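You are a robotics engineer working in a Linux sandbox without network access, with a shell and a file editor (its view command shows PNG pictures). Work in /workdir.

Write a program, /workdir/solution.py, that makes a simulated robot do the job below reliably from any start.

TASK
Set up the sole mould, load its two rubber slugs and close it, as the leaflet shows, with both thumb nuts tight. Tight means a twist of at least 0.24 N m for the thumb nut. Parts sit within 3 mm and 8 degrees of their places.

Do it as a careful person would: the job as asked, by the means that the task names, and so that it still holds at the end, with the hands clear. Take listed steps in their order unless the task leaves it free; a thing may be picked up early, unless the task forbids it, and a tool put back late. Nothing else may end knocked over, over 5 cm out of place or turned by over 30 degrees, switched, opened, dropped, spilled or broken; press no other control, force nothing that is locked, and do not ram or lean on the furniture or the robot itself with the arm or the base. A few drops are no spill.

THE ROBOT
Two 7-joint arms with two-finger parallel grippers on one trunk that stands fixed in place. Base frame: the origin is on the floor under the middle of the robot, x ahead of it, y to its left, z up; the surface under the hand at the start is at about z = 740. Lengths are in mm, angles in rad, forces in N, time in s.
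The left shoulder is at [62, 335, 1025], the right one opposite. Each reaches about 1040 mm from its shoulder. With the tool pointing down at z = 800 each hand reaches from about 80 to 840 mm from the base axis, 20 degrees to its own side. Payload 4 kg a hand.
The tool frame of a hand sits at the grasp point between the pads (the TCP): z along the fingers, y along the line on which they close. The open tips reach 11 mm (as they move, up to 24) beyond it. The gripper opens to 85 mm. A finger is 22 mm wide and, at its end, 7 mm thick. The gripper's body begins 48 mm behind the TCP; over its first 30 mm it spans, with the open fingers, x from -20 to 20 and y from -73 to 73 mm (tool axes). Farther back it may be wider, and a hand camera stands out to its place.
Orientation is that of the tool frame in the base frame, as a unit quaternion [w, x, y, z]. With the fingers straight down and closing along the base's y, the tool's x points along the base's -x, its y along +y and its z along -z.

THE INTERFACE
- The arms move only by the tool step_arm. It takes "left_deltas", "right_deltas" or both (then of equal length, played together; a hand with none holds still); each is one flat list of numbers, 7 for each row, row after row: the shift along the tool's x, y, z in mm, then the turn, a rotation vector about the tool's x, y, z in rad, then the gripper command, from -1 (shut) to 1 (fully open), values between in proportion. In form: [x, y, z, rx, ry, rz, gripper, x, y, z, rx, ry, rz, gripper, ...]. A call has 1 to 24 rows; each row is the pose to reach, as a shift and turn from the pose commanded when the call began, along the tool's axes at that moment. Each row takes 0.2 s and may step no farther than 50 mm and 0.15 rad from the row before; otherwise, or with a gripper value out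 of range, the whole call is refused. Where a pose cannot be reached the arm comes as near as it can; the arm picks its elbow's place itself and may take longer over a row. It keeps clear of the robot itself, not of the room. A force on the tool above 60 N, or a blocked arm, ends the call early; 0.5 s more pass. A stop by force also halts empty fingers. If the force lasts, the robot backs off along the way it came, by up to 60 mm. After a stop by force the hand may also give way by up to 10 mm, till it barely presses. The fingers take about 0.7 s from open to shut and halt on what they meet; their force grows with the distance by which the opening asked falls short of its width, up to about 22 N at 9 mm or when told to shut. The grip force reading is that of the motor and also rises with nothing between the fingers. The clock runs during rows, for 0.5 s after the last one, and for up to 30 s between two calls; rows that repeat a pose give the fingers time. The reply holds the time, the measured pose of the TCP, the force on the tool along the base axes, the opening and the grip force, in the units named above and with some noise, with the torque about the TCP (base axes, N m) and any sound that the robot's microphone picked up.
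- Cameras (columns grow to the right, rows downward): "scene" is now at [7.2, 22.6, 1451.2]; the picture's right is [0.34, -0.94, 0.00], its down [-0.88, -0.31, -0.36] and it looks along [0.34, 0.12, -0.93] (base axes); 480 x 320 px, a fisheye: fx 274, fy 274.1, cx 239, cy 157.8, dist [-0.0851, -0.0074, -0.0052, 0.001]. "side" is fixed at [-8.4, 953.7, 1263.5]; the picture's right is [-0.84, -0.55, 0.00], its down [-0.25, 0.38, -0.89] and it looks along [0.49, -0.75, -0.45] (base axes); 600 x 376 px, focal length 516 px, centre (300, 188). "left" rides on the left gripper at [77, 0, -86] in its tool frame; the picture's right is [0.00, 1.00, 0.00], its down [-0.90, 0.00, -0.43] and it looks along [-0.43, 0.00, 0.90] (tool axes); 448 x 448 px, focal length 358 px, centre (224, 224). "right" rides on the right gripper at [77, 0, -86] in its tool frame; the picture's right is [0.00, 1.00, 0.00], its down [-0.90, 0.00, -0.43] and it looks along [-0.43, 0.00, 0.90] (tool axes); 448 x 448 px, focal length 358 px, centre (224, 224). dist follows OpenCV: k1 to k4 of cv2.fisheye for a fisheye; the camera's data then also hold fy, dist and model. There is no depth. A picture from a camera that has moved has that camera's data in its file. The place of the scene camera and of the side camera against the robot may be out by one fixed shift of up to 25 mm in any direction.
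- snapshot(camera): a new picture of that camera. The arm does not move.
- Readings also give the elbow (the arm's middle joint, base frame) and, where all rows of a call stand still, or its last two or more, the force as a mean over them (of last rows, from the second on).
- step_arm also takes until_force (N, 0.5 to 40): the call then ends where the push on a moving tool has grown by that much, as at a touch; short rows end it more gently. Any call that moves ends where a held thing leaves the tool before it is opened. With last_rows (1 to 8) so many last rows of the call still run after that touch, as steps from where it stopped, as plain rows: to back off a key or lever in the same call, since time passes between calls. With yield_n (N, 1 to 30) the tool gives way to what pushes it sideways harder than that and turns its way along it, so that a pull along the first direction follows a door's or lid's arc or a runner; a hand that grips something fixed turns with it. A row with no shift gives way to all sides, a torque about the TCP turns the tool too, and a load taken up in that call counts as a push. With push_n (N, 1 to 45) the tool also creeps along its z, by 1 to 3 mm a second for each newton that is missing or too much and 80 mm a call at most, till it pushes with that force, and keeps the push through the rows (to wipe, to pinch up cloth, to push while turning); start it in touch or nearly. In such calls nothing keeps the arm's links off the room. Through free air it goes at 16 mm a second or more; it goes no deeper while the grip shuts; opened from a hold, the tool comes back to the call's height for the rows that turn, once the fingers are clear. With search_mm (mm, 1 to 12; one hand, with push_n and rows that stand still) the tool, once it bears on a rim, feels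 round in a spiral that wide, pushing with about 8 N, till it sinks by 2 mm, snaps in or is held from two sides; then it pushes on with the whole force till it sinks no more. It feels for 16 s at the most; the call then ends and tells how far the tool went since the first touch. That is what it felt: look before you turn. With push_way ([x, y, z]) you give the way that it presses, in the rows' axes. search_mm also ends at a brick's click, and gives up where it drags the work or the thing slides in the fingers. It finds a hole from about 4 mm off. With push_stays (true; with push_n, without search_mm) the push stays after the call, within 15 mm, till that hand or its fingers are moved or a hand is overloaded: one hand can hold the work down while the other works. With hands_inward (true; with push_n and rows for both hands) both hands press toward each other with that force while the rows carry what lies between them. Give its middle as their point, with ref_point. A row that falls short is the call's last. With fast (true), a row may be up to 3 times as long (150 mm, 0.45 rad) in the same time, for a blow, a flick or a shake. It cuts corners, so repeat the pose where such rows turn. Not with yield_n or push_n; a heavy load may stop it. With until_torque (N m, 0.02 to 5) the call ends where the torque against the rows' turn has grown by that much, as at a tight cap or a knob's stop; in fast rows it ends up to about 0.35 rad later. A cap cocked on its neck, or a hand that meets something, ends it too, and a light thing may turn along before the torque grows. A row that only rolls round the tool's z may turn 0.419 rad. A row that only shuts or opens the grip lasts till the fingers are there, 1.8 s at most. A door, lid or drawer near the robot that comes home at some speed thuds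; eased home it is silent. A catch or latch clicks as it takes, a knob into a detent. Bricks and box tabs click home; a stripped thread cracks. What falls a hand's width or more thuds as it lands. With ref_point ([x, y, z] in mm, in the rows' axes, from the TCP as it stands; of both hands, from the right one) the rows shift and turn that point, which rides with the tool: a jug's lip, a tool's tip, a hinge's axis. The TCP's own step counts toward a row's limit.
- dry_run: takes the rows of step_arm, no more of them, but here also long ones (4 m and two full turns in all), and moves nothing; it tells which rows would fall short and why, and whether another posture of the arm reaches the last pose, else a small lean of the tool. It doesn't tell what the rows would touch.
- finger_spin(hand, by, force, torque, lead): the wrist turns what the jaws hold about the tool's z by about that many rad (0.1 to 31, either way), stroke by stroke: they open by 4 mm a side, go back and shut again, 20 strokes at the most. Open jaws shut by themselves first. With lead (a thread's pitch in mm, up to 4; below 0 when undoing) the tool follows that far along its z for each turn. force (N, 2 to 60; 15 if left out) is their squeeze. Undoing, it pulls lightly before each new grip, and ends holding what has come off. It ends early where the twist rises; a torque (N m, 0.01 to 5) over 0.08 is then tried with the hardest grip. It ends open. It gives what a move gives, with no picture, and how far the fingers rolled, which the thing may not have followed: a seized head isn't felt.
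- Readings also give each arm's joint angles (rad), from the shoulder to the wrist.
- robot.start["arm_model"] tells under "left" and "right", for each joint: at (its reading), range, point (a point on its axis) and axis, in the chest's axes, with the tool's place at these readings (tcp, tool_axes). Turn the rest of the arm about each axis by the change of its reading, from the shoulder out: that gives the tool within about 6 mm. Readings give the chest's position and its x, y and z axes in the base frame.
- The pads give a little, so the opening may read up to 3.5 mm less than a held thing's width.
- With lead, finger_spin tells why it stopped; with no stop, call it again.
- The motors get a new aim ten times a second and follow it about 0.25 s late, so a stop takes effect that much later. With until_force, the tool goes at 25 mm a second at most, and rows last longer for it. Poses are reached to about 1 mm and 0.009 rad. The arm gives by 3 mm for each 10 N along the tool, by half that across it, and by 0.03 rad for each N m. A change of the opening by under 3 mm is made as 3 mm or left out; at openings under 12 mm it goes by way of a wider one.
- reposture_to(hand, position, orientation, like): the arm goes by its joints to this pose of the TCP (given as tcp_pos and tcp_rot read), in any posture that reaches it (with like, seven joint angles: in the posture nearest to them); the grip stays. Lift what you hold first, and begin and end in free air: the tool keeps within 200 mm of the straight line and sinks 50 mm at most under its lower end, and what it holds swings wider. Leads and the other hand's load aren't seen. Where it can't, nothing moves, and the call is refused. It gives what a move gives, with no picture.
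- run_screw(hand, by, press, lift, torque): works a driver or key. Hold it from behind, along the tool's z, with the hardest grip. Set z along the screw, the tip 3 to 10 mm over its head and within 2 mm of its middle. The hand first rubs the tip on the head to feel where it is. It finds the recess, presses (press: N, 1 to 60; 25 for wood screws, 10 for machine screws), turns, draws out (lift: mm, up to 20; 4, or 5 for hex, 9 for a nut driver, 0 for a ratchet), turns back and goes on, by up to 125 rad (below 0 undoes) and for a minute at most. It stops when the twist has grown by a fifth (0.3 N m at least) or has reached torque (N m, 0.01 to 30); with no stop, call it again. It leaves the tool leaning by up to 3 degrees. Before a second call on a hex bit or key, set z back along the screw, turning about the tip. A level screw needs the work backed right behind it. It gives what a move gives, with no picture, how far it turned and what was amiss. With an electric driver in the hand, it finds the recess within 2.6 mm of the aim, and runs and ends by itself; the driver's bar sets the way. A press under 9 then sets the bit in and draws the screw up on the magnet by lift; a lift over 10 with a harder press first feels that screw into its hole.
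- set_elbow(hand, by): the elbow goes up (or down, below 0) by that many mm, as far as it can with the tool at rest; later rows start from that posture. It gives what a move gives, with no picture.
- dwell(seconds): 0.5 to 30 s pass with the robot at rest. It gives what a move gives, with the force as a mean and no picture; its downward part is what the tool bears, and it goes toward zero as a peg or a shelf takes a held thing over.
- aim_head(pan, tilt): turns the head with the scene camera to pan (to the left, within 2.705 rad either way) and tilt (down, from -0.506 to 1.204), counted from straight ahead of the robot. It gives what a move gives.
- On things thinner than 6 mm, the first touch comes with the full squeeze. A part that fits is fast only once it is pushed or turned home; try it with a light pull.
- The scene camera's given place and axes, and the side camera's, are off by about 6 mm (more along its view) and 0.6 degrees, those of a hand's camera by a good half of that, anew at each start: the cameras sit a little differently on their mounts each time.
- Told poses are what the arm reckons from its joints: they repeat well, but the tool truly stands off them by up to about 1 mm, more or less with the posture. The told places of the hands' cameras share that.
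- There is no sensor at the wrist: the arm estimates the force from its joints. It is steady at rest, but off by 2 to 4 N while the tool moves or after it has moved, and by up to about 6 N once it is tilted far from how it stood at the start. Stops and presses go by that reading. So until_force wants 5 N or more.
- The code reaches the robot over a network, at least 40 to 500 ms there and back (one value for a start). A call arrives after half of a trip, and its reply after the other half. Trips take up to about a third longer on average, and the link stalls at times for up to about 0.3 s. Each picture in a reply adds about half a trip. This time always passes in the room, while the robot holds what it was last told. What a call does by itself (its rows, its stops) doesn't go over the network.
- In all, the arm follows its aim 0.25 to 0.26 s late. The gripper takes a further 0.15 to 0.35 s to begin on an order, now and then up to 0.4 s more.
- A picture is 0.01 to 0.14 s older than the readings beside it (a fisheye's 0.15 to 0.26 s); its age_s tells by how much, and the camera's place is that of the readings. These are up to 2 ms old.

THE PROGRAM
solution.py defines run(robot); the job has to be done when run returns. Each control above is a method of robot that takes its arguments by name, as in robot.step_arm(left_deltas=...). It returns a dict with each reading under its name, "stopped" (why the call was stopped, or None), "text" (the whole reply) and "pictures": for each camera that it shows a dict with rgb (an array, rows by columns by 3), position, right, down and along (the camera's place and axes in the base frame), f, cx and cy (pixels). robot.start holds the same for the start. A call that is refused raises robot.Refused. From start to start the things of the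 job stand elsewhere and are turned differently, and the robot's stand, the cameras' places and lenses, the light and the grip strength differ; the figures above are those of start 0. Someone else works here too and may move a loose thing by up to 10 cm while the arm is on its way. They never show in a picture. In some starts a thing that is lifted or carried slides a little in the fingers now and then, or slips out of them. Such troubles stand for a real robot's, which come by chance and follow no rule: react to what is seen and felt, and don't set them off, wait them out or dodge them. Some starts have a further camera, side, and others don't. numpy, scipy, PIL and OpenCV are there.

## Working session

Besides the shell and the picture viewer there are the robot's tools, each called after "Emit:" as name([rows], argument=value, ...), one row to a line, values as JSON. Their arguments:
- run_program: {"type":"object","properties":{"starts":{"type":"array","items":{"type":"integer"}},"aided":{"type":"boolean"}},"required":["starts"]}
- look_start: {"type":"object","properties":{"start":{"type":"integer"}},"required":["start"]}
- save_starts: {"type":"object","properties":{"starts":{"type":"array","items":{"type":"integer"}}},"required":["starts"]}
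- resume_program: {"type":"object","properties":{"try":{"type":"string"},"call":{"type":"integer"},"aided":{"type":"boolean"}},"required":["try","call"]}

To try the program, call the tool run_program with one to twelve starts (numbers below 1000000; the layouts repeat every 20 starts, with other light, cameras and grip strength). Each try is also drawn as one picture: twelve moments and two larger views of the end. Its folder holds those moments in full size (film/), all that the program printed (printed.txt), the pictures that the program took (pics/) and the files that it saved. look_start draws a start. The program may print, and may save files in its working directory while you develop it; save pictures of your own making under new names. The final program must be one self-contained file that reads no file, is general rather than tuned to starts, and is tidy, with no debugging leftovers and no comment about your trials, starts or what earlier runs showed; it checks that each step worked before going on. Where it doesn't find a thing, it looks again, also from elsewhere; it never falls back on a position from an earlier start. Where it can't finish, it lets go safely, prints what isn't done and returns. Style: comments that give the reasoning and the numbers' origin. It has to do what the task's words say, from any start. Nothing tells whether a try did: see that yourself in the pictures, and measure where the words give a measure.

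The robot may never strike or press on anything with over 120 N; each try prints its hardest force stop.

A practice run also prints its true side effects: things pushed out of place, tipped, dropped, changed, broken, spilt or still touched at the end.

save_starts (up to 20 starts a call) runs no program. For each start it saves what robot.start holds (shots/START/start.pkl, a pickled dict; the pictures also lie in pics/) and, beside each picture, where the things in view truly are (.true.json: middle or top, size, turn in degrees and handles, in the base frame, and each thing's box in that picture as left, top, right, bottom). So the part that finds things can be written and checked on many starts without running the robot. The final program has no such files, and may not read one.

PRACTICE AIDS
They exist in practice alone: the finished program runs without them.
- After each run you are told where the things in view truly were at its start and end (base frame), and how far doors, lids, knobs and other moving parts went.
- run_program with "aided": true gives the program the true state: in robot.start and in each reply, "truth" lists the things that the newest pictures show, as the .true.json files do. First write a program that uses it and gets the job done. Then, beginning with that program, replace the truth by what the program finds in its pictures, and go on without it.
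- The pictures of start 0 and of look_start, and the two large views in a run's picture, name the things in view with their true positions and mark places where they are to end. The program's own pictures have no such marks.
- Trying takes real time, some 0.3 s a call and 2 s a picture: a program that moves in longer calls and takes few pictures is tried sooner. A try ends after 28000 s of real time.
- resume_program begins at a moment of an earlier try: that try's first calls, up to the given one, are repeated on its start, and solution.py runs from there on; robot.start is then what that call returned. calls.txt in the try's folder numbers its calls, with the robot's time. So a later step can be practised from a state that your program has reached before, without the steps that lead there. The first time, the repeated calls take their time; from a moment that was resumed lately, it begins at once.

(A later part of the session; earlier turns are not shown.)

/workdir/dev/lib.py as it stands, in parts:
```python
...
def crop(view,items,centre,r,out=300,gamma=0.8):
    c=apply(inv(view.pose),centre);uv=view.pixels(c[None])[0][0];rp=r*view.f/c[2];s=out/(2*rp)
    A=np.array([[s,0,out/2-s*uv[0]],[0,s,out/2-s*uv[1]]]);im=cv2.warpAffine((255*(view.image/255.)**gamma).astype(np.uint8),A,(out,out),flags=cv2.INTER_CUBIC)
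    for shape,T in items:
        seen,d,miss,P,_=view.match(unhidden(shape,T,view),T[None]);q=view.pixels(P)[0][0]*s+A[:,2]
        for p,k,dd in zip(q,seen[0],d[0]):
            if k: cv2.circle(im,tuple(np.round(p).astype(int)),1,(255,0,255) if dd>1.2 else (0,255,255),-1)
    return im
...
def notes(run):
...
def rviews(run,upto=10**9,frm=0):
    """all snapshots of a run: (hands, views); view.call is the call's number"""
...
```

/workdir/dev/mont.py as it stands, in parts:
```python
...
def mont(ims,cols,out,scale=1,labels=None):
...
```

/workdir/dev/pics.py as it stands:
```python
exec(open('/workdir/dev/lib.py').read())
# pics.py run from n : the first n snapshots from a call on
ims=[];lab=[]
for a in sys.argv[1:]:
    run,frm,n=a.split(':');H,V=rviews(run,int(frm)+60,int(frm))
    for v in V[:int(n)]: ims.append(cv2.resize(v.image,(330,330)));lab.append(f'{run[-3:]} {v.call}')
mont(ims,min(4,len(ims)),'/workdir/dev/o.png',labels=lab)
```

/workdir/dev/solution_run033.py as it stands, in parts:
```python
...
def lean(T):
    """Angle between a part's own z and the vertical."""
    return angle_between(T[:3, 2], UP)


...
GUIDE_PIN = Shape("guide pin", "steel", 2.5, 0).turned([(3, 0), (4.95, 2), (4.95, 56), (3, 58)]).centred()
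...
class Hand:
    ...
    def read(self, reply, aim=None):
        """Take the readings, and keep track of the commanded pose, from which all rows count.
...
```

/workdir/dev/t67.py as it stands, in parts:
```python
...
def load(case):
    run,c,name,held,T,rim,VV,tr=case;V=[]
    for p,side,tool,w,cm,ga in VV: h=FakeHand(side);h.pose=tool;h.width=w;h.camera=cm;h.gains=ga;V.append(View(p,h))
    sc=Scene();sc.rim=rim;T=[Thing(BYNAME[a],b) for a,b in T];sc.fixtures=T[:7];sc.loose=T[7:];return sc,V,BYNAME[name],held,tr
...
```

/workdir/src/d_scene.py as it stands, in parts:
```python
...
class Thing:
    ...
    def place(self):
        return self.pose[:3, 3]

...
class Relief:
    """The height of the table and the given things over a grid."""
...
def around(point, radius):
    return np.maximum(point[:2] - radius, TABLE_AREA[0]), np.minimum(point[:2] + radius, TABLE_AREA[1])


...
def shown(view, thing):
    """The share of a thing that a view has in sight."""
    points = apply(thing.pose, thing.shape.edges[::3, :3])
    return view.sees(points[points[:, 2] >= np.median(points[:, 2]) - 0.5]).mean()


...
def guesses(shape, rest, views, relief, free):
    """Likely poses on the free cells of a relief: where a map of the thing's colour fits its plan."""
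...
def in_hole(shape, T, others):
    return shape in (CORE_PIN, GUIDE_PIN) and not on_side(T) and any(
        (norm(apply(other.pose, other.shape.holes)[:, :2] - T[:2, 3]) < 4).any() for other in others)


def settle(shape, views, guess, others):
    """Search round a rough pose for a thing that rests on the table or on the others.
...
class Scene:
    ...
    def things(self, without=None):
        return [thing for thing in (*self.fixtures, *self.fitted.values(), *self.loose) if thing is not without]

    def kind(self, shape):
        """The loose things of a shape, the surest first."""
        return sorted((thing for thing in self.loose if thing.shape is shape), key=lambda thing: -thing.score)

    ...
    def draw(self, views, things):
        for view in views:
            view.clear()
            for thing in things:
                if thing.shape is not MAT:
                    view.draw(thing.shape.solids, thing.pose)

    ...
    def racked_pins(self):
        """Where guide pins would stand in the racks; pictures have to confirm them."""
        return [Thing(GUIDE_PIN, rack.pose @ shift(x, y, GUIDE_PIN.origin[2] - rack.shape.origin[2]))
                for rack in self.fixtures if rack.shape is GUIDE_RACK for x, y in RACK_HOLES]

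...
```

Emit:
run_program(starts=[270,271,272,273,274,275,276,277], aided=true)

```text
start 270: the program ran to its end; ended at 1488 s after 620 calls; force stops 0; side effects: none; picture: runs/037_start270/film.png
truly, at the start (base frame, mm): guide pin middle [575.0, 26.0, 778.0], turned -90.0 degrees; guide pin middle [575.0, -38.0, 778.0], turned -90.0 degrees; guide pin middle [575.0, -102.0, 778.0], turned -90.0 degrees; guide pin middle [575.0, -166.0, 778.0], turned -90.0 degrees; core pin middle [608.0, 251.0, 752.0], turned 142.0 degrees; core pin middle [349.0, 90.0, 752.0], turned -106.0 degrees; core pin middle [520.0, -102.0, 761.0], turned -90.0 degrees; core pin middle [520.0, -166.0, 761.0], turned -90.0 degrees; heel tread plate middle [453.0, 45.0, 754.0], turned 138.0 degrees; size insert middle [476.0, -54.0, 754.0], turned -89.0 degrees; toe tread plate middle [448.0, -153.0, 754.0], turned -90.0 degrees; rubber slug middle [330.0, 179.0, 747.0], turned -95.0 degrees; rubber slug middle [371.0, 49.0, 756.0], turned 107.0 degrees; red cavity half middle [342.0, 421.0, 762.0], turned -77.0 degrees; silver cavity half middle [435.0, 502.0, 762.0], turned 88.0 degrees; mould lid middle [538.0, 510.0, 778.0], turned -90.0 degrees
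truly, at the end (base frame, mm): guide pin middle [578.0, 23.0, 778.0], turned -79.0 degrees; guide pin middle [575.0, -38.0, 778.0], turned -90.0 degrees; guide pin middle [575.0, -102.0, 778.0], turned -90.0 degrees; guide pin middle [575.0, -166.0, 778.0], turned -90.0 degrees; core pin middle [491.0, 243.0, 776.0], turned 142.0 degrees; core pin middle [490.0, 199.0, 776.0], turned -116.0 degrees; heel tread plate middle [490.0, 266.0, 769.0], turned -90.0 degrees; size insert middle [489.0, 220.0, 769.0], turned -90.0 degrees; toe tread plate middle [491.0, 175.0, 769.0], turned -90.0 degrees; rubber slug middle [489.0, 178.0, 781.0], turned -102.0 degrees; rubber slug middle [491.0, 263.0, 781.0], turned 164.0 degrees; red cavity half middle [342.0, 421.0, 762.0], turned -77.0 degrees; silver cavity half middle [435.0, 502.0, 762.0], turned 88.0 degrees; mould lid middle [538.0, 510.0, 778.0], turned -90.0 degrees; clamp collar middle [354.0, -217.0, 749.0], turned 124.0 degrees; clamp collar middle [373.0, -122.0, 754.0], turned 105.0 degrees
the core pin left the fingers; trying again
the core pin left the fingers; trying again
the slug left the fingers; trying again
the guide pin left the fingers; trying again
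Giving up: dev limit on looks.
Not done: parts.

start 271: the program ran to its end; ended at 828 s after 394 calls; force stops 0; side effects: none; picture: runs/037_start271/film.png
truly, at the start (base frame, mm): guide pin middle [625.0, -24.0, 778.0], turned -90.0 degrees; guide pin middle [625.0, -88.0, 778.0], turned -90.0 degrees; guide pin middle [625.0, -152.0, 778.0], turned -90.0 degrees; guide pin middle [625.0, -216.0, 778.0], turned -90.0 degrees; core pin middle [356.0, 101.0, 752.0], turned -12.0 degrees; core pin middle [629.0, 138.0, 752.0], turned 46.0 degrees; core pin middle [563.0, -244.0, 761.0], turned 170.0 degrees; core pin middle [570.0, -216.0, 761.0], turned -90.0 degrees; heel tread plate middle [731.0, -190.0, 745.0], turned -96.0 degrees; size insert middle [437.0, -77.0, 754.0], turned -127.0 degrees; toe tread plate middle [479.0, -202.0, 754.0], turned -172.0 degrees; rubber slug middle [420.0, 204.0, 747.0], turned 99.0 degrees; rubber slug middle [343.0, 145.0, 747.0], turned 3.0 degrees; red cavity half middle [363.0, 312.0, 762.0], turned -89.0 degrees; silver cavity half middle [464.0, 454.0, 762.0], turned -89.0 degrees; mould lid middle [629.0, 530.0, 775.0], turned 122.0 degrees
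truly, at the end (base frame, mm): guide pin middle [500.0, 245.0, 777.0], turned -105.0 degrees; guide pin middle [580.0, 244.0, 777.0], turned 28.0 degrees; guide pin middle [580.0, 96.0, 777.0], turned -67.0 degrees; guide pin middle [500.0, 96.0, 777.0], turned -83.0 degrees; core pin middle [545.0, 106.0, 776.0], turned -18.0 degrees; core pin middle [539.0, 193.0, 776.0], turned 53.0 degrees; core pin middle [541.0, 149.0, 776.0], turned 173.0 degrees; core pin middle [540.0, 237.0, 776.0], turned -110.0 degrees; heel tread plate middle [539.0, 216.0, 769.0], turned -90.0 degrees; size insert middle [540.0, 170.0, 769.0], turned -90.0 degrees; toe tread plate middle [541.0, 125.0, 769.0], turned -90.0 degrees; rubber slug middle [540.0, 214.0, 781.0], turned 81.0 degrees; rubber slug middle [540.0, 127.0, 781.0], turned 19.0 degrees; red cavity half middle [363.0, 312.0, 762.0], turned -89.0 degrees; silver cavity half middle [464.0, 454.0, 762.0], turned -89.0 degrees; mould lid middle [629.0, 530.0, 775.0], turned 122.0 degrees
the guide pin left the fingers; trying again
The mould is loaded and closed, and both thumb nuts are tight.

start 272: the program ran to its end; ended at 1381 s after 646 calls; force stops 0; side effects: none; picture: runs/037_start272/film.png
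truly, at the start (base frame, mm): guide pin middle [625.0, 76.0, 778.0], turned -90.0 degrees; guide pin middle [625.0, 12.0, 778.0], turned -90.0 degrees; guide pin middle [625.0, -52.0, 778.0], turned -90.0 degrees; guide pin middle [625.0, -116.0, 778.0], turned -90.0 degrees; core pin middle [399.0, 213.0, 752.0], turned -165.0 degrees; core pin middle [772.0, -131.0, 752.0], turned -140.0 degrees; core pin middle [570.0, -52.0, 761.0], turned -90.0 degrees; core pin middle [570.0, -116.0, 761.0], turned -90.0 degrees; heel tread plate middle [362.0, -14.0, 754.0], turned -166.0 degrees; size insert middle [498.0, -17.0, 754.0], turned -90.0 degrees; toe tread plate middle [498.0, -103.0, 754.0], turned -90.0 degrees; rubber slug middle [600.0, -225.0, 747.0], turned 102.0 degrees; rubber slug middle [370.0, 84.0, 756.0], turned -77.0 degrees; red cavity half middle [364.0, 503.0, 762.0], turned -92.0 degrees; silver cavity half middle [470.0, 514.0, 762.0], turned -113.0 degrees; mould lid middle [653.0, 616.0, 772.0], turned -91.0 degrees
truly, at the end (base frame, mm): guide pin middle [580.0, 344.0, 777.0], turned -83.0 degrees; guide pin middle [500.0, 196.0, 777.0], turned -150.0 degrees; guide pin middle [580.0, 196.0, 777.0], turned -120.0 degrees; guide pin middle [500.0, 344.0, 777.0], turned 112.0 degrees; core pin middle [540.0, 250.0, 776.0], turned -163.0 degrees; core pin middle [541.0, 337.0, 776.0], turned -137.0 degrees; core pin middle [541.0, 292.0, 776.0], turned -87.0 degrees; heel tread plate middle [540.0, 316.0, 769.0], turned -90.0 degrees; size insert middle [539.0, 270.0, 769.0], turned -90.0 degrees; toe tread plate middle [540.0, 225.0, 769.0], turned -90.0 degrees; rubber slug middle [540.0, 226.0, 781.0], turned 96.0 degrees; rubber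 slug middle [540.0, 313.0, 781.0], turned -117.0 degrees; red cavity half middle [364.0, 503.0, 762.0], turned -92.0 degrees; silver cavity half middle [470.0, 514.0, 762.0], turned -113.0 degrees; mould lid middle [653.0, 616.0, 772.0], turned -91.0 degrees; clamp collar middle [510.0, -241.0, 745.0], turned 163.0 degrees
the size insert is not where it was; trying again
the slug left the fingers; trying again
the guide pin left the fingers; trying again
the guide pin left the fingers; trying again
the guide pin is not where it was; trying again
the guide pin left the fingers; trying again
The mould is loaded and closed, and both thumb nuts are tight.

start 273: the program ran to its end; ended at 1070 s after 437 calls; force stops 0; side effects: none; picture: runs/037_start273/film.png
truly, at the start (base frame, mm): guide pin middle [625.0, -124.0, 778.0], turned -90.0 degrees; guide pin middle [625.0, -188.0, 778.0], turned -90.0 degrees; guide pin middle [625.0, -252.0, 778.0], turned -90.0 degrees; guide pin middle [625.0, -316.0, 778.0], turned -90.0 degrees; core pin middle [638.0, 147.0, 752.0], turned -34.0 degrees; core pin middle [386.0, -217.0, 761.0], turned -57.0 degrees; core pin middle [532.0, -324.0, 761.0], turned 72.0 degrees; core pin middle [570.0, -316.0, 761.0], turned -90.0 degrees; heel tread plate middle [502.0, -107.0, 754.0], turned -73.0 degrees; size insert middle [461.0, -208.0, 754.0], turned 147.0 degrees; toe tread plate middle [457.0, -299.0, 754.0], turned 110.0 degrees; rubber slug middle [391.0, -23.0, 747.0], turned -116.0 degrees; rubber slug middle [640.0, -13.0, 747.0], turned -126.0 degrees; red cavity half middle [348.0, 197.0, 761.0], turned -87.0 degrees; silver cavity half middle [477.0, 347.0, 762.0], turned -90.0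 degrees; mould lid middle [589.0, 347.0, 778.0], turned -90.0 degrees
truly, at the end (base frame, mm): guide pin middle [625.0, -124.0, 778.0], turned -90.0 degrees; guide pin middle [625.0, -188.0, 778.0], turned -90.0 degrees; guide pin middle [625.0, -252.0, 778.0], turned -90.0 degrees; guide pin middle [625.0, -316.0, 778.0], turned -90.0 degrees; core pin middle [540.0, 93.0, 776.0], turned -28.0 degrees; core pin middle [539.0, 137.0, 776.0], turned -79.0 degrees; core pin middle [485.0, -70.0, 745.0], turned 165.0 degrees; core pin middle [540.0, 50.0, 776.0], turned -86.0 degrees; heel tread plate middle [539.0, 116.0, 769.0], turned -90.0 degrees; size insert middle [539.0, 71.0, 769.0], turned -90.0 degrees; toe tread plate middle [541.0, 26.0, 769.0], turned -90.0 degrees; rubber slug middle [391.0, -23.0, 747.0], turned -116.0 degrees; rubber slug middle [640.0, -13.0, 747.0], turned -126.0 degrees; red cavity half middle [348.0, 197.0, 761.0], turned -87.0 degrees; silver cavity half middle [477.0, 347.0, 762.0], turned -90.0 degrees; mould lid middle [589.0, 347.0, 778.0], turned -90.0 degrees
the toe plate is not where it was; trying again
the core pin left the fingers; trying again
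the core pin left the fingers; trying again
no grip is free on the core pin; trying again
the fingers did not get round the core pin; trying again
the core pin is not where it was; trying again
Giving up: dev limit on looks.
Not done: parts.

start 274: the program ran to its end; ended at 982 s after 476 calls; force stops 0; side effects: none; picture: runs/037_start274/film.png
truly, at the start (base frame, mm): guide pin middle [675.0, -74.0, 778.0], turned -90.0 degrees; guide pin middle [675.0, -138.0, 778.0], turned -90.0 degrees; guide pin middle [675.0, -202.0, 778.0], turned -90.0 degrees; guide pin middle [675.0, -266.0, 778.0], turned -90.0 degrees; core pin middle [707.0, 201.0, 752.0], turned 158.0 degrees; core pin middle [708.0, 60.0, 752.0], turned -67.0 degrees; core pin middle [613.0, -293.0, 761.0], turned 50.0 degrees; core pin middle [620.0, -266.0, 761.0], turned -90.0 degrees; heel tread plate middle [436.0, 34.0, 745.0], turned -97.0 degrees; size insert middle [539.0, -171.0, 754.0], turned -145.0 degrees; toe tread plate middle [548.0, -253.0, 754.0], turned -90.0 degrees; rubber slug middle [440.0, 228.0, 747.0], turned 162.0 degrees; rubber slug middle [713.0, 4.0, 747.0], turned -25.0 degrees; red cavity half middle [428.0, 447.0, 762.0], turned 94.0 degrees; silver cavity half middle [508.0, 411.0, 762.0], turned -88.0 degrees; mould lid middle [673.0, 491.0, 775.0], turned 57.0 degrees
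truly, at the end (base frame, mm): guide pin middle [630.0, 194.0, 777.0], turned 117.0 degrees; guide pin middle [550.0, 194.0, 777.0], turned 111.0 degrees; guide pin middle [630.0, 46.0, 777.0], turned -83.0 degrees; guide pin middle [550.0, 46.0, 777.0], turned -74.0 degrees; core pin middle [591.0, 186.0, 776.0], turned 150.0 degrees; core pin middle [590.0, 99.0, 776.0], turned -56.0 degrees; core pin middle [595.0, 55.0, 776.0], turned 44.0 degrees; core pin middle [591.0, 143.0, 776.0], turned -128.0 degrees; heel tread plate middle [590.0, 166.0, 769.0], turned -90.0 degrees; size insert middle [590.0, 120.0, 769.0], turned -90.0 degrees; toe tread plate middle [590.0, 75.0, 769.0], turned -90.0 degrees; rubber slug middle [590.0, 163.0, 781.0], turned 159.0 degrees; rubber slug middle [589.0, 77.0, 781.0], turned -41.0 degrees; red cavity half middle [428.0, 447.0, 762.0], turned 94.0 degrees; silver cavity half middle [508.0, 411.0, 762.0], turned -88.0 degrees; mould lid middle [673.0, 491.0, 775.0], turned 57.0 degrees
the core pin left the fingers; trying again
the guide pin left the fingers; trying again
the guide pin left the fingers; trying again
the guide pin left the fingers; trying again
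The mould is loaded and closed, and both thumb nuts are tight.

start 275: the program ran to its end; ended at 1258 s after 523 calls; force stops 0; side effects: none; picture: runs/037_start275/film.png
truly, at the start (base frame, mm): guide pin middle [575.0, -24.0, 778.0], turned -90.0 degrees; guide pin middle [575.0, -88.0, 778.0], turned -90.0 degrees; guide pin middle [575.0, -152.0, 778.0], turned -90.0 degrees; guide pin middle [575.0, -216.0, 778.0], turned -90.0 degrees; core pin middle [287.0, 65.0, 752.0], turned -27.0 degrees; core pin middle [276.0, -128.0, 745.0], turned 92.0 degrees; core pin middle [520.0, -152.0, 761.0], turned -90.0 degrees; core pin middle [520.0, -216.0, 761.0], turned -90.0 degrees; heel tread plate middle [366.0, -333.0, 745.0], turned -146.0 degrees; size insert middle [448.0, -117.0, 754.0], turned -90.0 degrees; toe tread plate middle [448.0, -203.0, 754.0], turned -90.0 degrees; rubber slug middle [321.0, -213.0, 756.0], turned -139.0 degrees; rubber slug middle [335.0, 86.0, 747.0], turned 104.0 degrees; red cavity half middle [339.0, 386.0, 762.0], turned 79.0 degrees; silver cavity half middle [453.0, 450.0, 762.0], turned -88.0 degrees; mould lid middle [556.0, 529.0, 778.0], turned 93.0 degrees
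truly, at the end (base frame, mm): guide pin middle [450.0, 97.0, 777.0], turned -81.0 degrees; guide pin middle [530.0, 96.0, 777.0], turned -71.0 degrees; guide pin middle [450.0, 245.0, 777.0], turned -101.0 degrees; guide pin middle [530.0, 245.0, 777.0], turned 38.0 degrees; core pin middle [495.0, 105.0, 776.0], turned -28.0 degrees; core pin middle [490.0, 193.0, 776.0], turned -29.0 degrees; core pin middle [490.0, 237.0, 776.0], turned -68.0 degrees; core pin middle [491.0, 149.0, 776.0], turned -88.0 degrees; heel tread plate middle [489.0, 216.0, 769.0], turned -90.0 degrees; size insert middle [489.0, 170.0, 769.0], turned -90.0 degrees; toe tread plate middle [491.0, 125.0, 769.0], turned -90.0 degrees; rubber slug middle [490.0, 213.0, 781.0], turned -140.0 degrees; rubber slug middle [490.0, 128.0, 781.0], turned 110.0 degrees; red cavity half middle [339.0, 386.0, 762.0], turned 79.0 degrees; silver cavity half middle [453.0, 450.0, 762.0], turned -88.0 degrees; mould lid middle [556.0, 529.0, 778.0], turned 93.0 degrees
the fingers did not get round the heel plate; trying again
the heel plate is not where it was; trying again
the core pin left the fingers; trying again
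the core pin left the fingers; trying again
the guide pin left the fingers; trying again
The mould is loaded and closed, and both thumb nuts are tight.

start 276: the program ran to its end; ended at 975 s after 459 calls; force stops 0; side effects: none; picture: runs/037_start276/film.png
truly, at the start (base frame, mm): guide pin middle [575.0, 26.0, 778.0], turned -90.0 degrees; guide pin middle [575.0, -38.0, 778.0], turned -90.0 degrees; guide pin middle [575.0, -102.0, 778.0], turned -90.0 degrees; guide pin middle [575.0, -166.0, 778.0], turned -90.0 degrees; core pin middle [298.0, 256.0, 752.0], turned -137.0 degrees; core pin middle [711.0, -157.0, 752.0], turned 128.0 degrees; core pin middle [520.0, -102.0, 761.0], turned -90.0 degrees; core pin middle [520.0, -166.0, 761.0], turned -90.0 degrees; heel tread plate middle [319.0, -5.0, 754.0], turned 71.0 degrees; size insert middle [413.0, -62.0, 754.0], turned 55.0 degrees; toe tread plate middle [448.0, -153.0, 754.0], turned -90.0 degrees; rubber slug middle [358.0, 89.0, 747.0], turned 69.0 degrees; rubber slug middle [465.0, -263.0, 747.0], turned -146.0 degrees; red cavity half middle [340.0, 510.0, 762.0], turned -90.0 degrees; silver cavity half middle [425.0, 510.0, 762.0], turned -90.0 degrees; mould lid middle [538.0, 510.0, 778.0], turned -90.0 degrees
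truly, at the end (base frame, mm): guide pin middle [450.0, 146.0, 777.0], turned -92.0 degrees; guide pin middle [530.0, 146.0, 777.0], turned -92.0 degrees; guide pin middle [450.0, 294.0, 777.0], turned 5.0 degrees; guide pin middle [530.0, 294.0, 777.0], turned -131.0 degrees; core pin middle [491.0, 287.0, 776.0], turned 7.0 degrees; core pin middle [491.0, 198.0, 776.0], turned 122.0 degrees; core pin middle [490.0, 242.0, 776.0], turned -91.0 degrees; core pin middle [495.0, 155.0, 776.0], turned -93.0 degrees; heel tread plate middle [490.0, 266.0, 769.0], turned -90.0 degrees; size insert middle [490.0, 220.0, 769.0], turned -90.0 degrees; toe tread plate middle [491.0, 175.0, 769.0], turned -90.0 degrees; rubber slug middle [490.0, 264.0, 781.0], turned 72.0 degrees; rubber slug middle [490.0, 177.0, 781.0], turned -140.0 degrees; red cavity half middle [340.0, 510.0, 762.0], turned -90.0 degrees; silver cavity half middle [425.0, 510.0, 762.0], turned -90.0 degrees; mould lid middle [538.0, 510.0, 778.0], turned -90.0 degrees
the core pin left the fingers; trying again
the core pin left the fingers; trying again
the guide pin left the fingers; trying again
the guide pin left the fingers; trying again
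The mould is loaded and closed, and both thumb nuts are tight.

start 277: the program ran to its end; ended at 1488 s after 676 calls; force stops 0; side effects: none; picture: runs/037_start277/film.png
truly, at the start (base frame, mm): guide pin middle [575.0, 76.0, 778.0], turned -90.0 degrees; guide pin middle [575.0, 12.0, 778.0], turned -90.0 degrees; guide pin middle [575.0, -52.0, 778.0], turned -90.0 degrees; guide pin middle [575.0, -116.0, 778.0], turned -90.0 degrees; core pin middle [357.0, 111.0, 761.0], turned -157.0 degrees; core pin middle [509.0, 112.0, 761.0], turned 108.0 degrees; core pin middle [540.0, -90.0, 761.0], turned 158.0 degrees; core pin middle [520.0, -116.0, 761.0], turned -90.0 degrees; heel tread plate middle [320.0, 231.0, 745.0], turned 42.0 degrees; size insert middle [448.0, -17.0, 754.0], turned -90.0 degrees; toe tread plate middle [457.0, -101.0, 754.0], turned -116.0 degrees; rubber slug middle [393.0, 199.0, 747.0], turned -74.0 degrees; rubber slug middle [604.0, 175.0, 747.0], turned -23.0 degrees; red cavity half middle [356.0, 418.0, 762.0], turned -76.0 degrees; silver cavity half middle [446.0, 551.0, 762.0], turned -89.0 degrees; mould lid middle [623.0, 583.0, 775.0], turned 177.0 degrees
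truly, at the end (base frame, mm): guide pin middle [530.0, 344.0, 777.0], turned -87.0 degrees; guide pin middle [530.0, 197.0, 777.0], turned -161.0 degrees; guide pin middle [450.0, 344.0, 777.0], turned 138.0 degrees; guide pin middle [450.0, 197.0, 777.0], turned -73.0 degrees; core pin middle [495.0, 205.0, 776.0], turned -162.0 degrees; core pin middle [491.0, 292.0, 776.0], turned 110.0 degrees; core pin middle [490.0, 336.0, 776.0], turned -142.0 degrees; core pin middle [490.0, 249.0, 776.0], turned -85.0 degrees; heel tread plate middle [490.0, 315.0, 769.0], turned -89.0 degrees; size insert middle [490.0, 270.0, 769.0], turned -90.0 degrees; toe tread plate middle [491.0, 225.0, 769.0], turned -90.0 degrees; rubber slug middle [490.0, 227.0, 781.0], turned -110.0 degrees; rubber slug middle [490.0, 314.0, 781.0], turned -60.0 degrees; red cavity half middle [356.0, 418.0, 762.0], turned -76.0 degrees; silver cavity half middle [446.0, 551.0, 762.0], turned -89.0 degrees; mould lid middle [623.0, 583.0, 775.0], turned 177.0 degrees
the fingers did not get round the size insert; trying again
the size insert is not where it was; trying again
the core pin left the fingers; trying again
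the core pin left the fingers; trying again
the slug left the fingers; trying again
the guide pin left the fingers; trying again
the guide pin left the fingers; trying again
the guide pin left the fingers; trying again
no grip is free on the guide pin; trying again
no grip is free on the guide pin; trying again
no grip is free on the guide pin; trying again
the guide pin is not where it was; trying again
The mould is loaded and closed, and both thumb nuts are tight.
```

```bash
cd /workdir; L=runs/037_start270/log.txt; n=$(grep -n "INJECT what=guide" $L | head -1 | cut -d: -f1); tail -n +$((n-4)) $L | grep -v " mould \| near " | cut -c1-150 | head -36; echo; L=runs/037_start273/log.txt; n=$(grep -n "INJECT what=core" $L | tail -1 | cut -d: -f1); tail -n +$n $L | grep -v " mould \| near \|seated" | cut -c1-150 | head -50
```

```text
435 974s plan right guide pin c1.9 p0 o16 seat[450.0 147.0]
437 979s measure guide pin s0.85 [574.7 26.1 778.0] t0 tru[-0.27 0.07 -0.01]t0 joint=0.85 moved=[-0.46 -0.18 -0.05]
437 979s plan right guide pin c1.8 p0 o16 seat[450.0 147.0]
441 988s grasp guide pin s1.00 tru[-0.27 0.07 -0.01]t0 short=1.1 width=10.0 want=9.9 force=[1.4 0.3 1.1]
443 991s INJECT what=guide pin at=[575.2 25.3 864.9] k=2 of=13
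446 995s TROUBLE text=the guide pin left the fingers
452 1010s base base s0.90 moved=[0.58 0.02]
452 1010s unseen guide pin s0.11 ratings=[0.19 0.21]
452 1010s unseen guide pin s0.12 ratings=[0.2 0.24]
452 1010s unseen guide pin s0.19 ratings=[0.21 0.42]
452 1010s unseen guide pin s0.20 ratings=[0.21 0.47]
462 1038s cand guide pin s0.49 [425.1 202.0 769.0] t90
470 1063s cand guide pin s0.42 [651.9 230.5 745.0] t90
507 1164s cand guide pin s0.42 [586.7 423.6 768.0] t90
574 1349s cand guide pin s0.50 [808.7 396.5 745.0] t90
589 1389s cand guide pin s0.44 [486.1 431.3 763.8] t108
600 1423s cand guide pin s0.54 [427.2 424.2 780.0] t90
600 1423s cand guide pin s0.43 [435.6 592.3 780.0] t90
604 1436s measure guide pin s0.32 [432.1 413.8 780.0] t90 joint=0.32 moved=[4.9 -10.5 0]
620 1488s END real=1104.2 cpu=112.4

185 428s INJECT what=core pin at=[537.2 -83.1 874.0] k=5 of=13
186 430s reply stopped=None extra={'heard': 'thud'}
188 433s TROUBLE text=the core pin left the fingers
195 452s base base s0.84 moved=[0.78 0.08]
195 452s unseen core pin s0.10 ratings=[0.41 0]
195 452s unseen core pin s0.12 ratings=[0.47 0.01]
195 452s unseen core pin s0.10 ratings=[0.36 0.01]
195 452s unseen core pin s0.13 ratings=[0.5 0.01]
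199 462s cand core pin s0.71 [486.3 -66.0 744.9] t90
199 462s cand core pin s0.52 [569.6 -131.0 760.9] t90
199 462s cand core pin s0.41 [492.0 -63.9 752.9] t19
203 471s measure core pin s0.68 [486.1 -66.7 744.9] t90 tru[0.15 -0.66 -0.09]t90 joint=0.74 moved=[-0.12 -0.69 0.01]
205 476s plan right core pin c2.2 p0 o16 seat[539.0 49.0]
207 480s measure core pin s0.62 [570.0 -316.4 761.7] t4 tru[0.02 -0.39 0.65]t0 joint=0.68 moved=[-0.74 -0.32 0.31]
207 480s plan right core pin c1.9 p0 o16 seat[539.0 49.0]
210 488s grasp core pin s1.00 tru[0.02 -0.39 0.65]t0 short=0.11 width=9.9 want=9.9 force=[-0.1 0.1 0.5]
213 494s load core pin s0.58 tru[-0.48 0.26 0.07]t2 rated=[0.58 0.4] off=[0.08 0.08 0.12 0.07 -0.24 0.01]
213 494s rim off=[0.08 0.31 -0] seen=0.68 fits=0.62
217 502s down err=[0.63 -0.06 -0.05] force=[-0.3 -1.1 5.2] width=9.7
226 520s plan left core pin c2.4 p0 o16 seat[539.0 92.0]
228 525s measure core pin s0.90 [637.1 147.2 752.4] t0 tru[-0.89 0.2 0.35]t0 joint=0.94 moved=[-0.02 -0.47 0]
228 525s plan left core pin c1.8 p0 o16 seat[539.0 92.0]
231 533s grasp core pin s1.00 tru[-0.89 0.2 0.35]t0 short=0.41 width=9.9 want=9.9 force=[-1.1 -0.4 1.6]
234 537s load core pin s0.59 tru[-0.88 -0.28 -0.27]t0 rated=[0.59 0.41] off=[0.24 -0 0.12 -0.07 0.18 -0]
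234 537s rim off=[-0.33 0.36 0] seen=0.64 fits=0.63
237 544s down err=[0.63 0.48 0.43] force=[-0.1 0.5 1.7] width=9.9
246 558s plan left core pin c2.1 p0 o16 seat[539.0 136.0]
248 562s measure core pin s0.90 [385.3 -216.3 761.4] t0 tru[-0.69 0.7 0.35]t0 joint=0.93 moved=[-0.99 0.49 0.01]
248 562s plan left core pin c1.9 p0 o16 seat[539.0 136.0]
251 570s grasp core pin s1.00 tru[-0.69 0.7 0.35]t0 short=0.6 width=9.9 want=9.9 force=[-0.2 0 1.6]
256 579s load core pin s0.70 tru[-0.75 0 0.03]t1 rated=[0.67 0.7] off=[0.05 0.09 0.02 0.06 0.25 -0.01]
256 579s rim off=[-0.16 0.44 0] seen=0.61 fits=0.6
260 587s down err=[-0.02 -0.18 0.21] force=[-1.6 2.0 7.3] width=9.9
271 608s measure core pin s0.70 [484.5 -65.8 744.9] t90 tru[-1.5 0.2 -0.11]t90 joint=0.75 moved=[-1.6 0.86 -0.02]
271 608s TROUBLE text=no grip is free on the core pin
275 622s base base s0.91 moved=[0.2 0.05]
275 622s unseen core pin s0.13 ratings=[0.51 0]
277 635s plan left core pin c3.4 p90 o10 RELAY[390.0 -116.0]
279 640s measure core pin s0.73 [484.6 -65.6 744.9] t90 tru[-1.4 0.37 -0.1]t90 joint=0.75 moved=[0.11 0.17 0]
279 640s plan left core pin c3.2 p90 o10 RELAY[390.0 -116.0]
282 651s grasp core pin s1.00 tru[-1.4 0.37 -0.1]t90 short=0.29 width=9.9 want=21.8 force=[-1.1 0.7 1.3]
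284 654s TROUBLE text=the fingers did not get round the core pin
289 667s base base s0.88 moved=[0.56 0.01]
289 667s unseen core pin s0.14 ratings=[0.55 0]
293 679s mat mat s0.90 stayed=0.89 moved=[1.5 0.07]
295 700s plan left core pin c4.7 p100 o16 RELAY[390.0 -116.0]
297 705s measure core pin s0.37 [485.4 -70.1 744.9] t90 tru[0.39 -0.11 -0.1]t90 joint=0.43 moved=[0.77 -4.5 0]
297 705s TROUBLE text=the core pin is not where it was
302 719s base base s0.89 moved=[0.5 0.04]
302 719s unseen core pin s0.13 ratings=[0.52 0]
```

```bash
cd /workdir && L=runs/037_start273/log.txt; awk '$1>302' $L | grep -v " mould \| near \|seated" | cut -c1-150 | head -12; python3 dev/pics.py 037_start273:279:1 037_start273:295:5 037_start270:447:6
```

```text
306 729s cand core pin s0.51 [534.1 79.7 791.1] t103
306 729s cand core pin s0.48 [483.8 -69.9 744.9] t90
306 729s cand core pin s0.44 [480.7 -80.5 752.3] t0
306 729s cand core pin s0.41 [481.2 -78.8 752.4] t0
310 741s measure core pin s0.23 [535.6 85.1 793.1] t129 joint=0.23 moved=[1.4 5.3 2.0]
323 777s cand core pin s0.41 [533.4 129.9 786.3] t0
327 789s cand core pin s0.46 [568.4 -194.8 761.2] t95
327 789s cand core pin s0.41 [571.4 -189.0 767.7] t16
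382 937s cand core pin s0.43 [568.0 -274.6 760.9] t90
382 937s cand core pin s0.43 [572.6 -278.9 767.5] t34
437 1070s END real=865.6 cpu=109.4
```

View /workdir/dev/o.png

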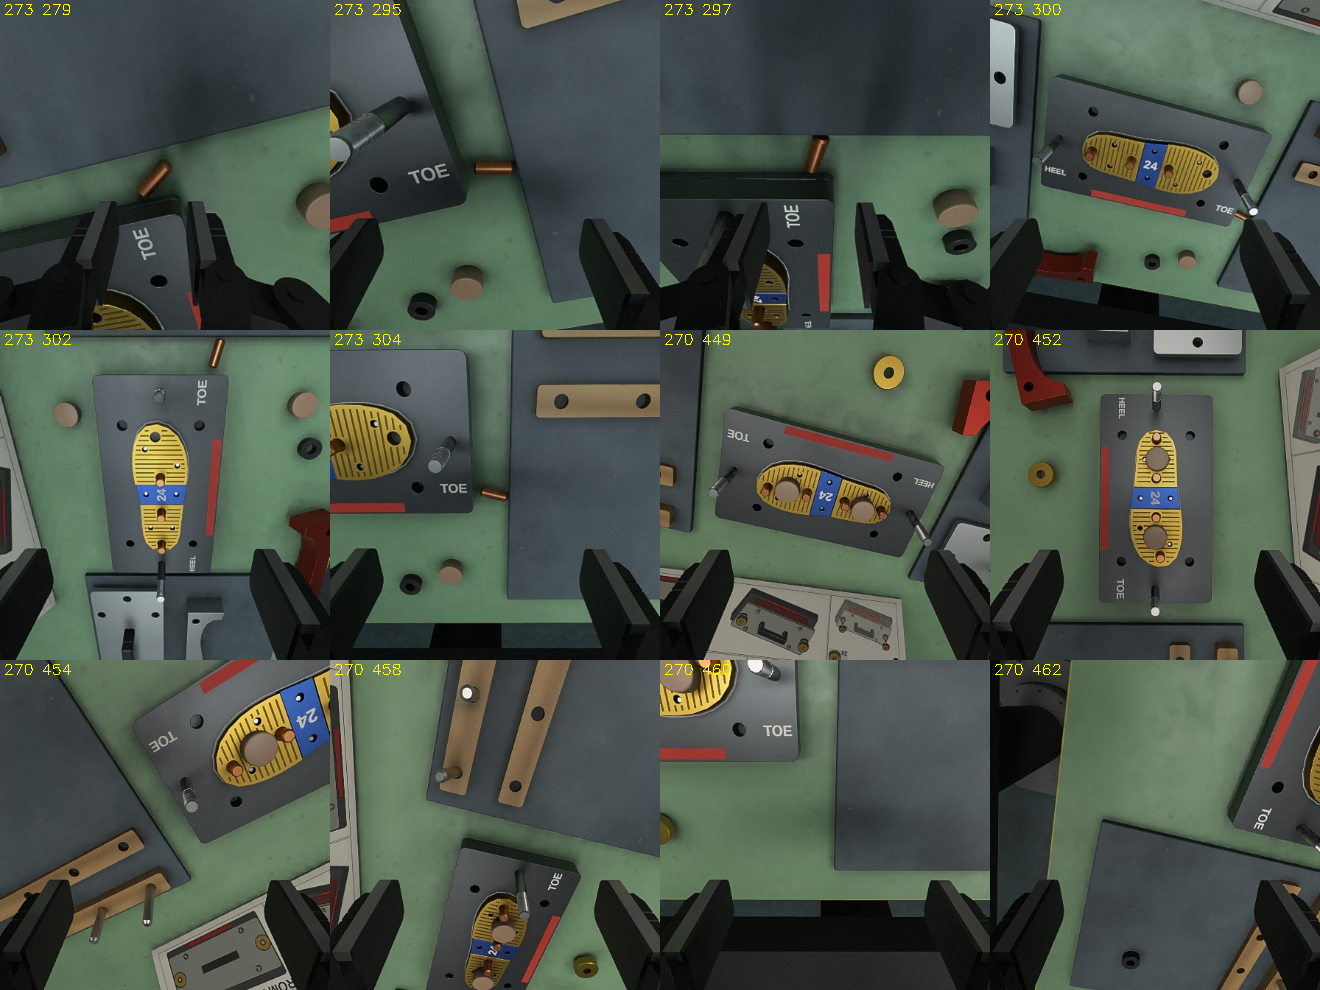

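```bash
cd /workdir && sed -n '/^def in_hole/,/^def settle(/p' src/d_scene.py | cut -c1-130; cat > dev/t_rack.py <<'E'
exec(open('/workdir/dev/lib.py').read())
def state(run,call,frm,upto):
    n=[x for x in notes(run) if x.call<=call][-1];sc=n.scene;H,V=rviews(run,upto,frm)
    f=open(f'/workdir/runs/{run}/notes.pkl','rb')
    while True:
        r=pickle.load(f)
        if r[0]=='note' and ' survey' in r[1]: break
    for h,(c,g) in zip(H.values(),r[6]): h.camera,h.gains=c,g
    return sc,V
if __name__=='__main__':
    sc,V=state('037_start270',452,453,458);print([v.call for v in V],[(t.shape.name,t.place.round()) for t in sc.kind(GUIDE_PIN)])
    sc.draw(V,sc.things());g=sc.racked_pins()
    for t in g:
        if t.place[1]>0:
            print([round(shown(v,t),2) for v in V])
            for k in range(3):
                f=settle(GUIDE_PIN,V,t.pose,sc.things());print(f.place,f.score,lean(f.pose),in_hole(GUIDE_PIN,f.pose,sc.things()))
            mont([crop(v,[(GUIDE_PIN,f.pose)],t.place,45) for v in V],2,'/workdir/dev/o.png')
    relief=Relief(sc.things(),around(np.array([575,25.]),170));free=np.ones(relief.height.shape,bool)
    print([T[:3,3].round() for T in guesses(GUIDE_PIN,np.eye(4),V,relief,free)])
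E
python3 dev/t_rack.py
```

```text
def in_hole(shape, T, others):
    return shape in (CORE_PIN, GUIDE_PIN) and not on_side(T) and any(
        (norm(apply(other.pose, other.shape.holes)[:, :2] - T[:2, 3]) < 4).any() for other in others)


def settle(shape, views, guess, others):
[454, 458] [('guide pin', array([575., -38., 778.])), ('guide pin', array([ 575., -102.,  778.])), ('guide pin', array([ 575., -166.,  778.]))]
[np.float64(1.0), np.float64(1.0)]
[576.05  24.33 778.  ] 0.5006601021721151 0.0003230294050476694 True
[567.43  30.31 791.  ] 0.4614058343471821 0.0006430925868330386 False
[567.42  30.39 791.  ] 0.4438501290890541 0.0005930752171503373 False
[array([531., -37., 778.]), array([654., 173., 769.]), array([675., 110., 785.]), array([687., 110., 806.]), array([636., 182., 769.]), array([678., -22., 769.]), array([615., 125., 769.]), array([609., 188., 769.]), array([660., 140., 769.]), array([678.,  -4., 774.])]
```

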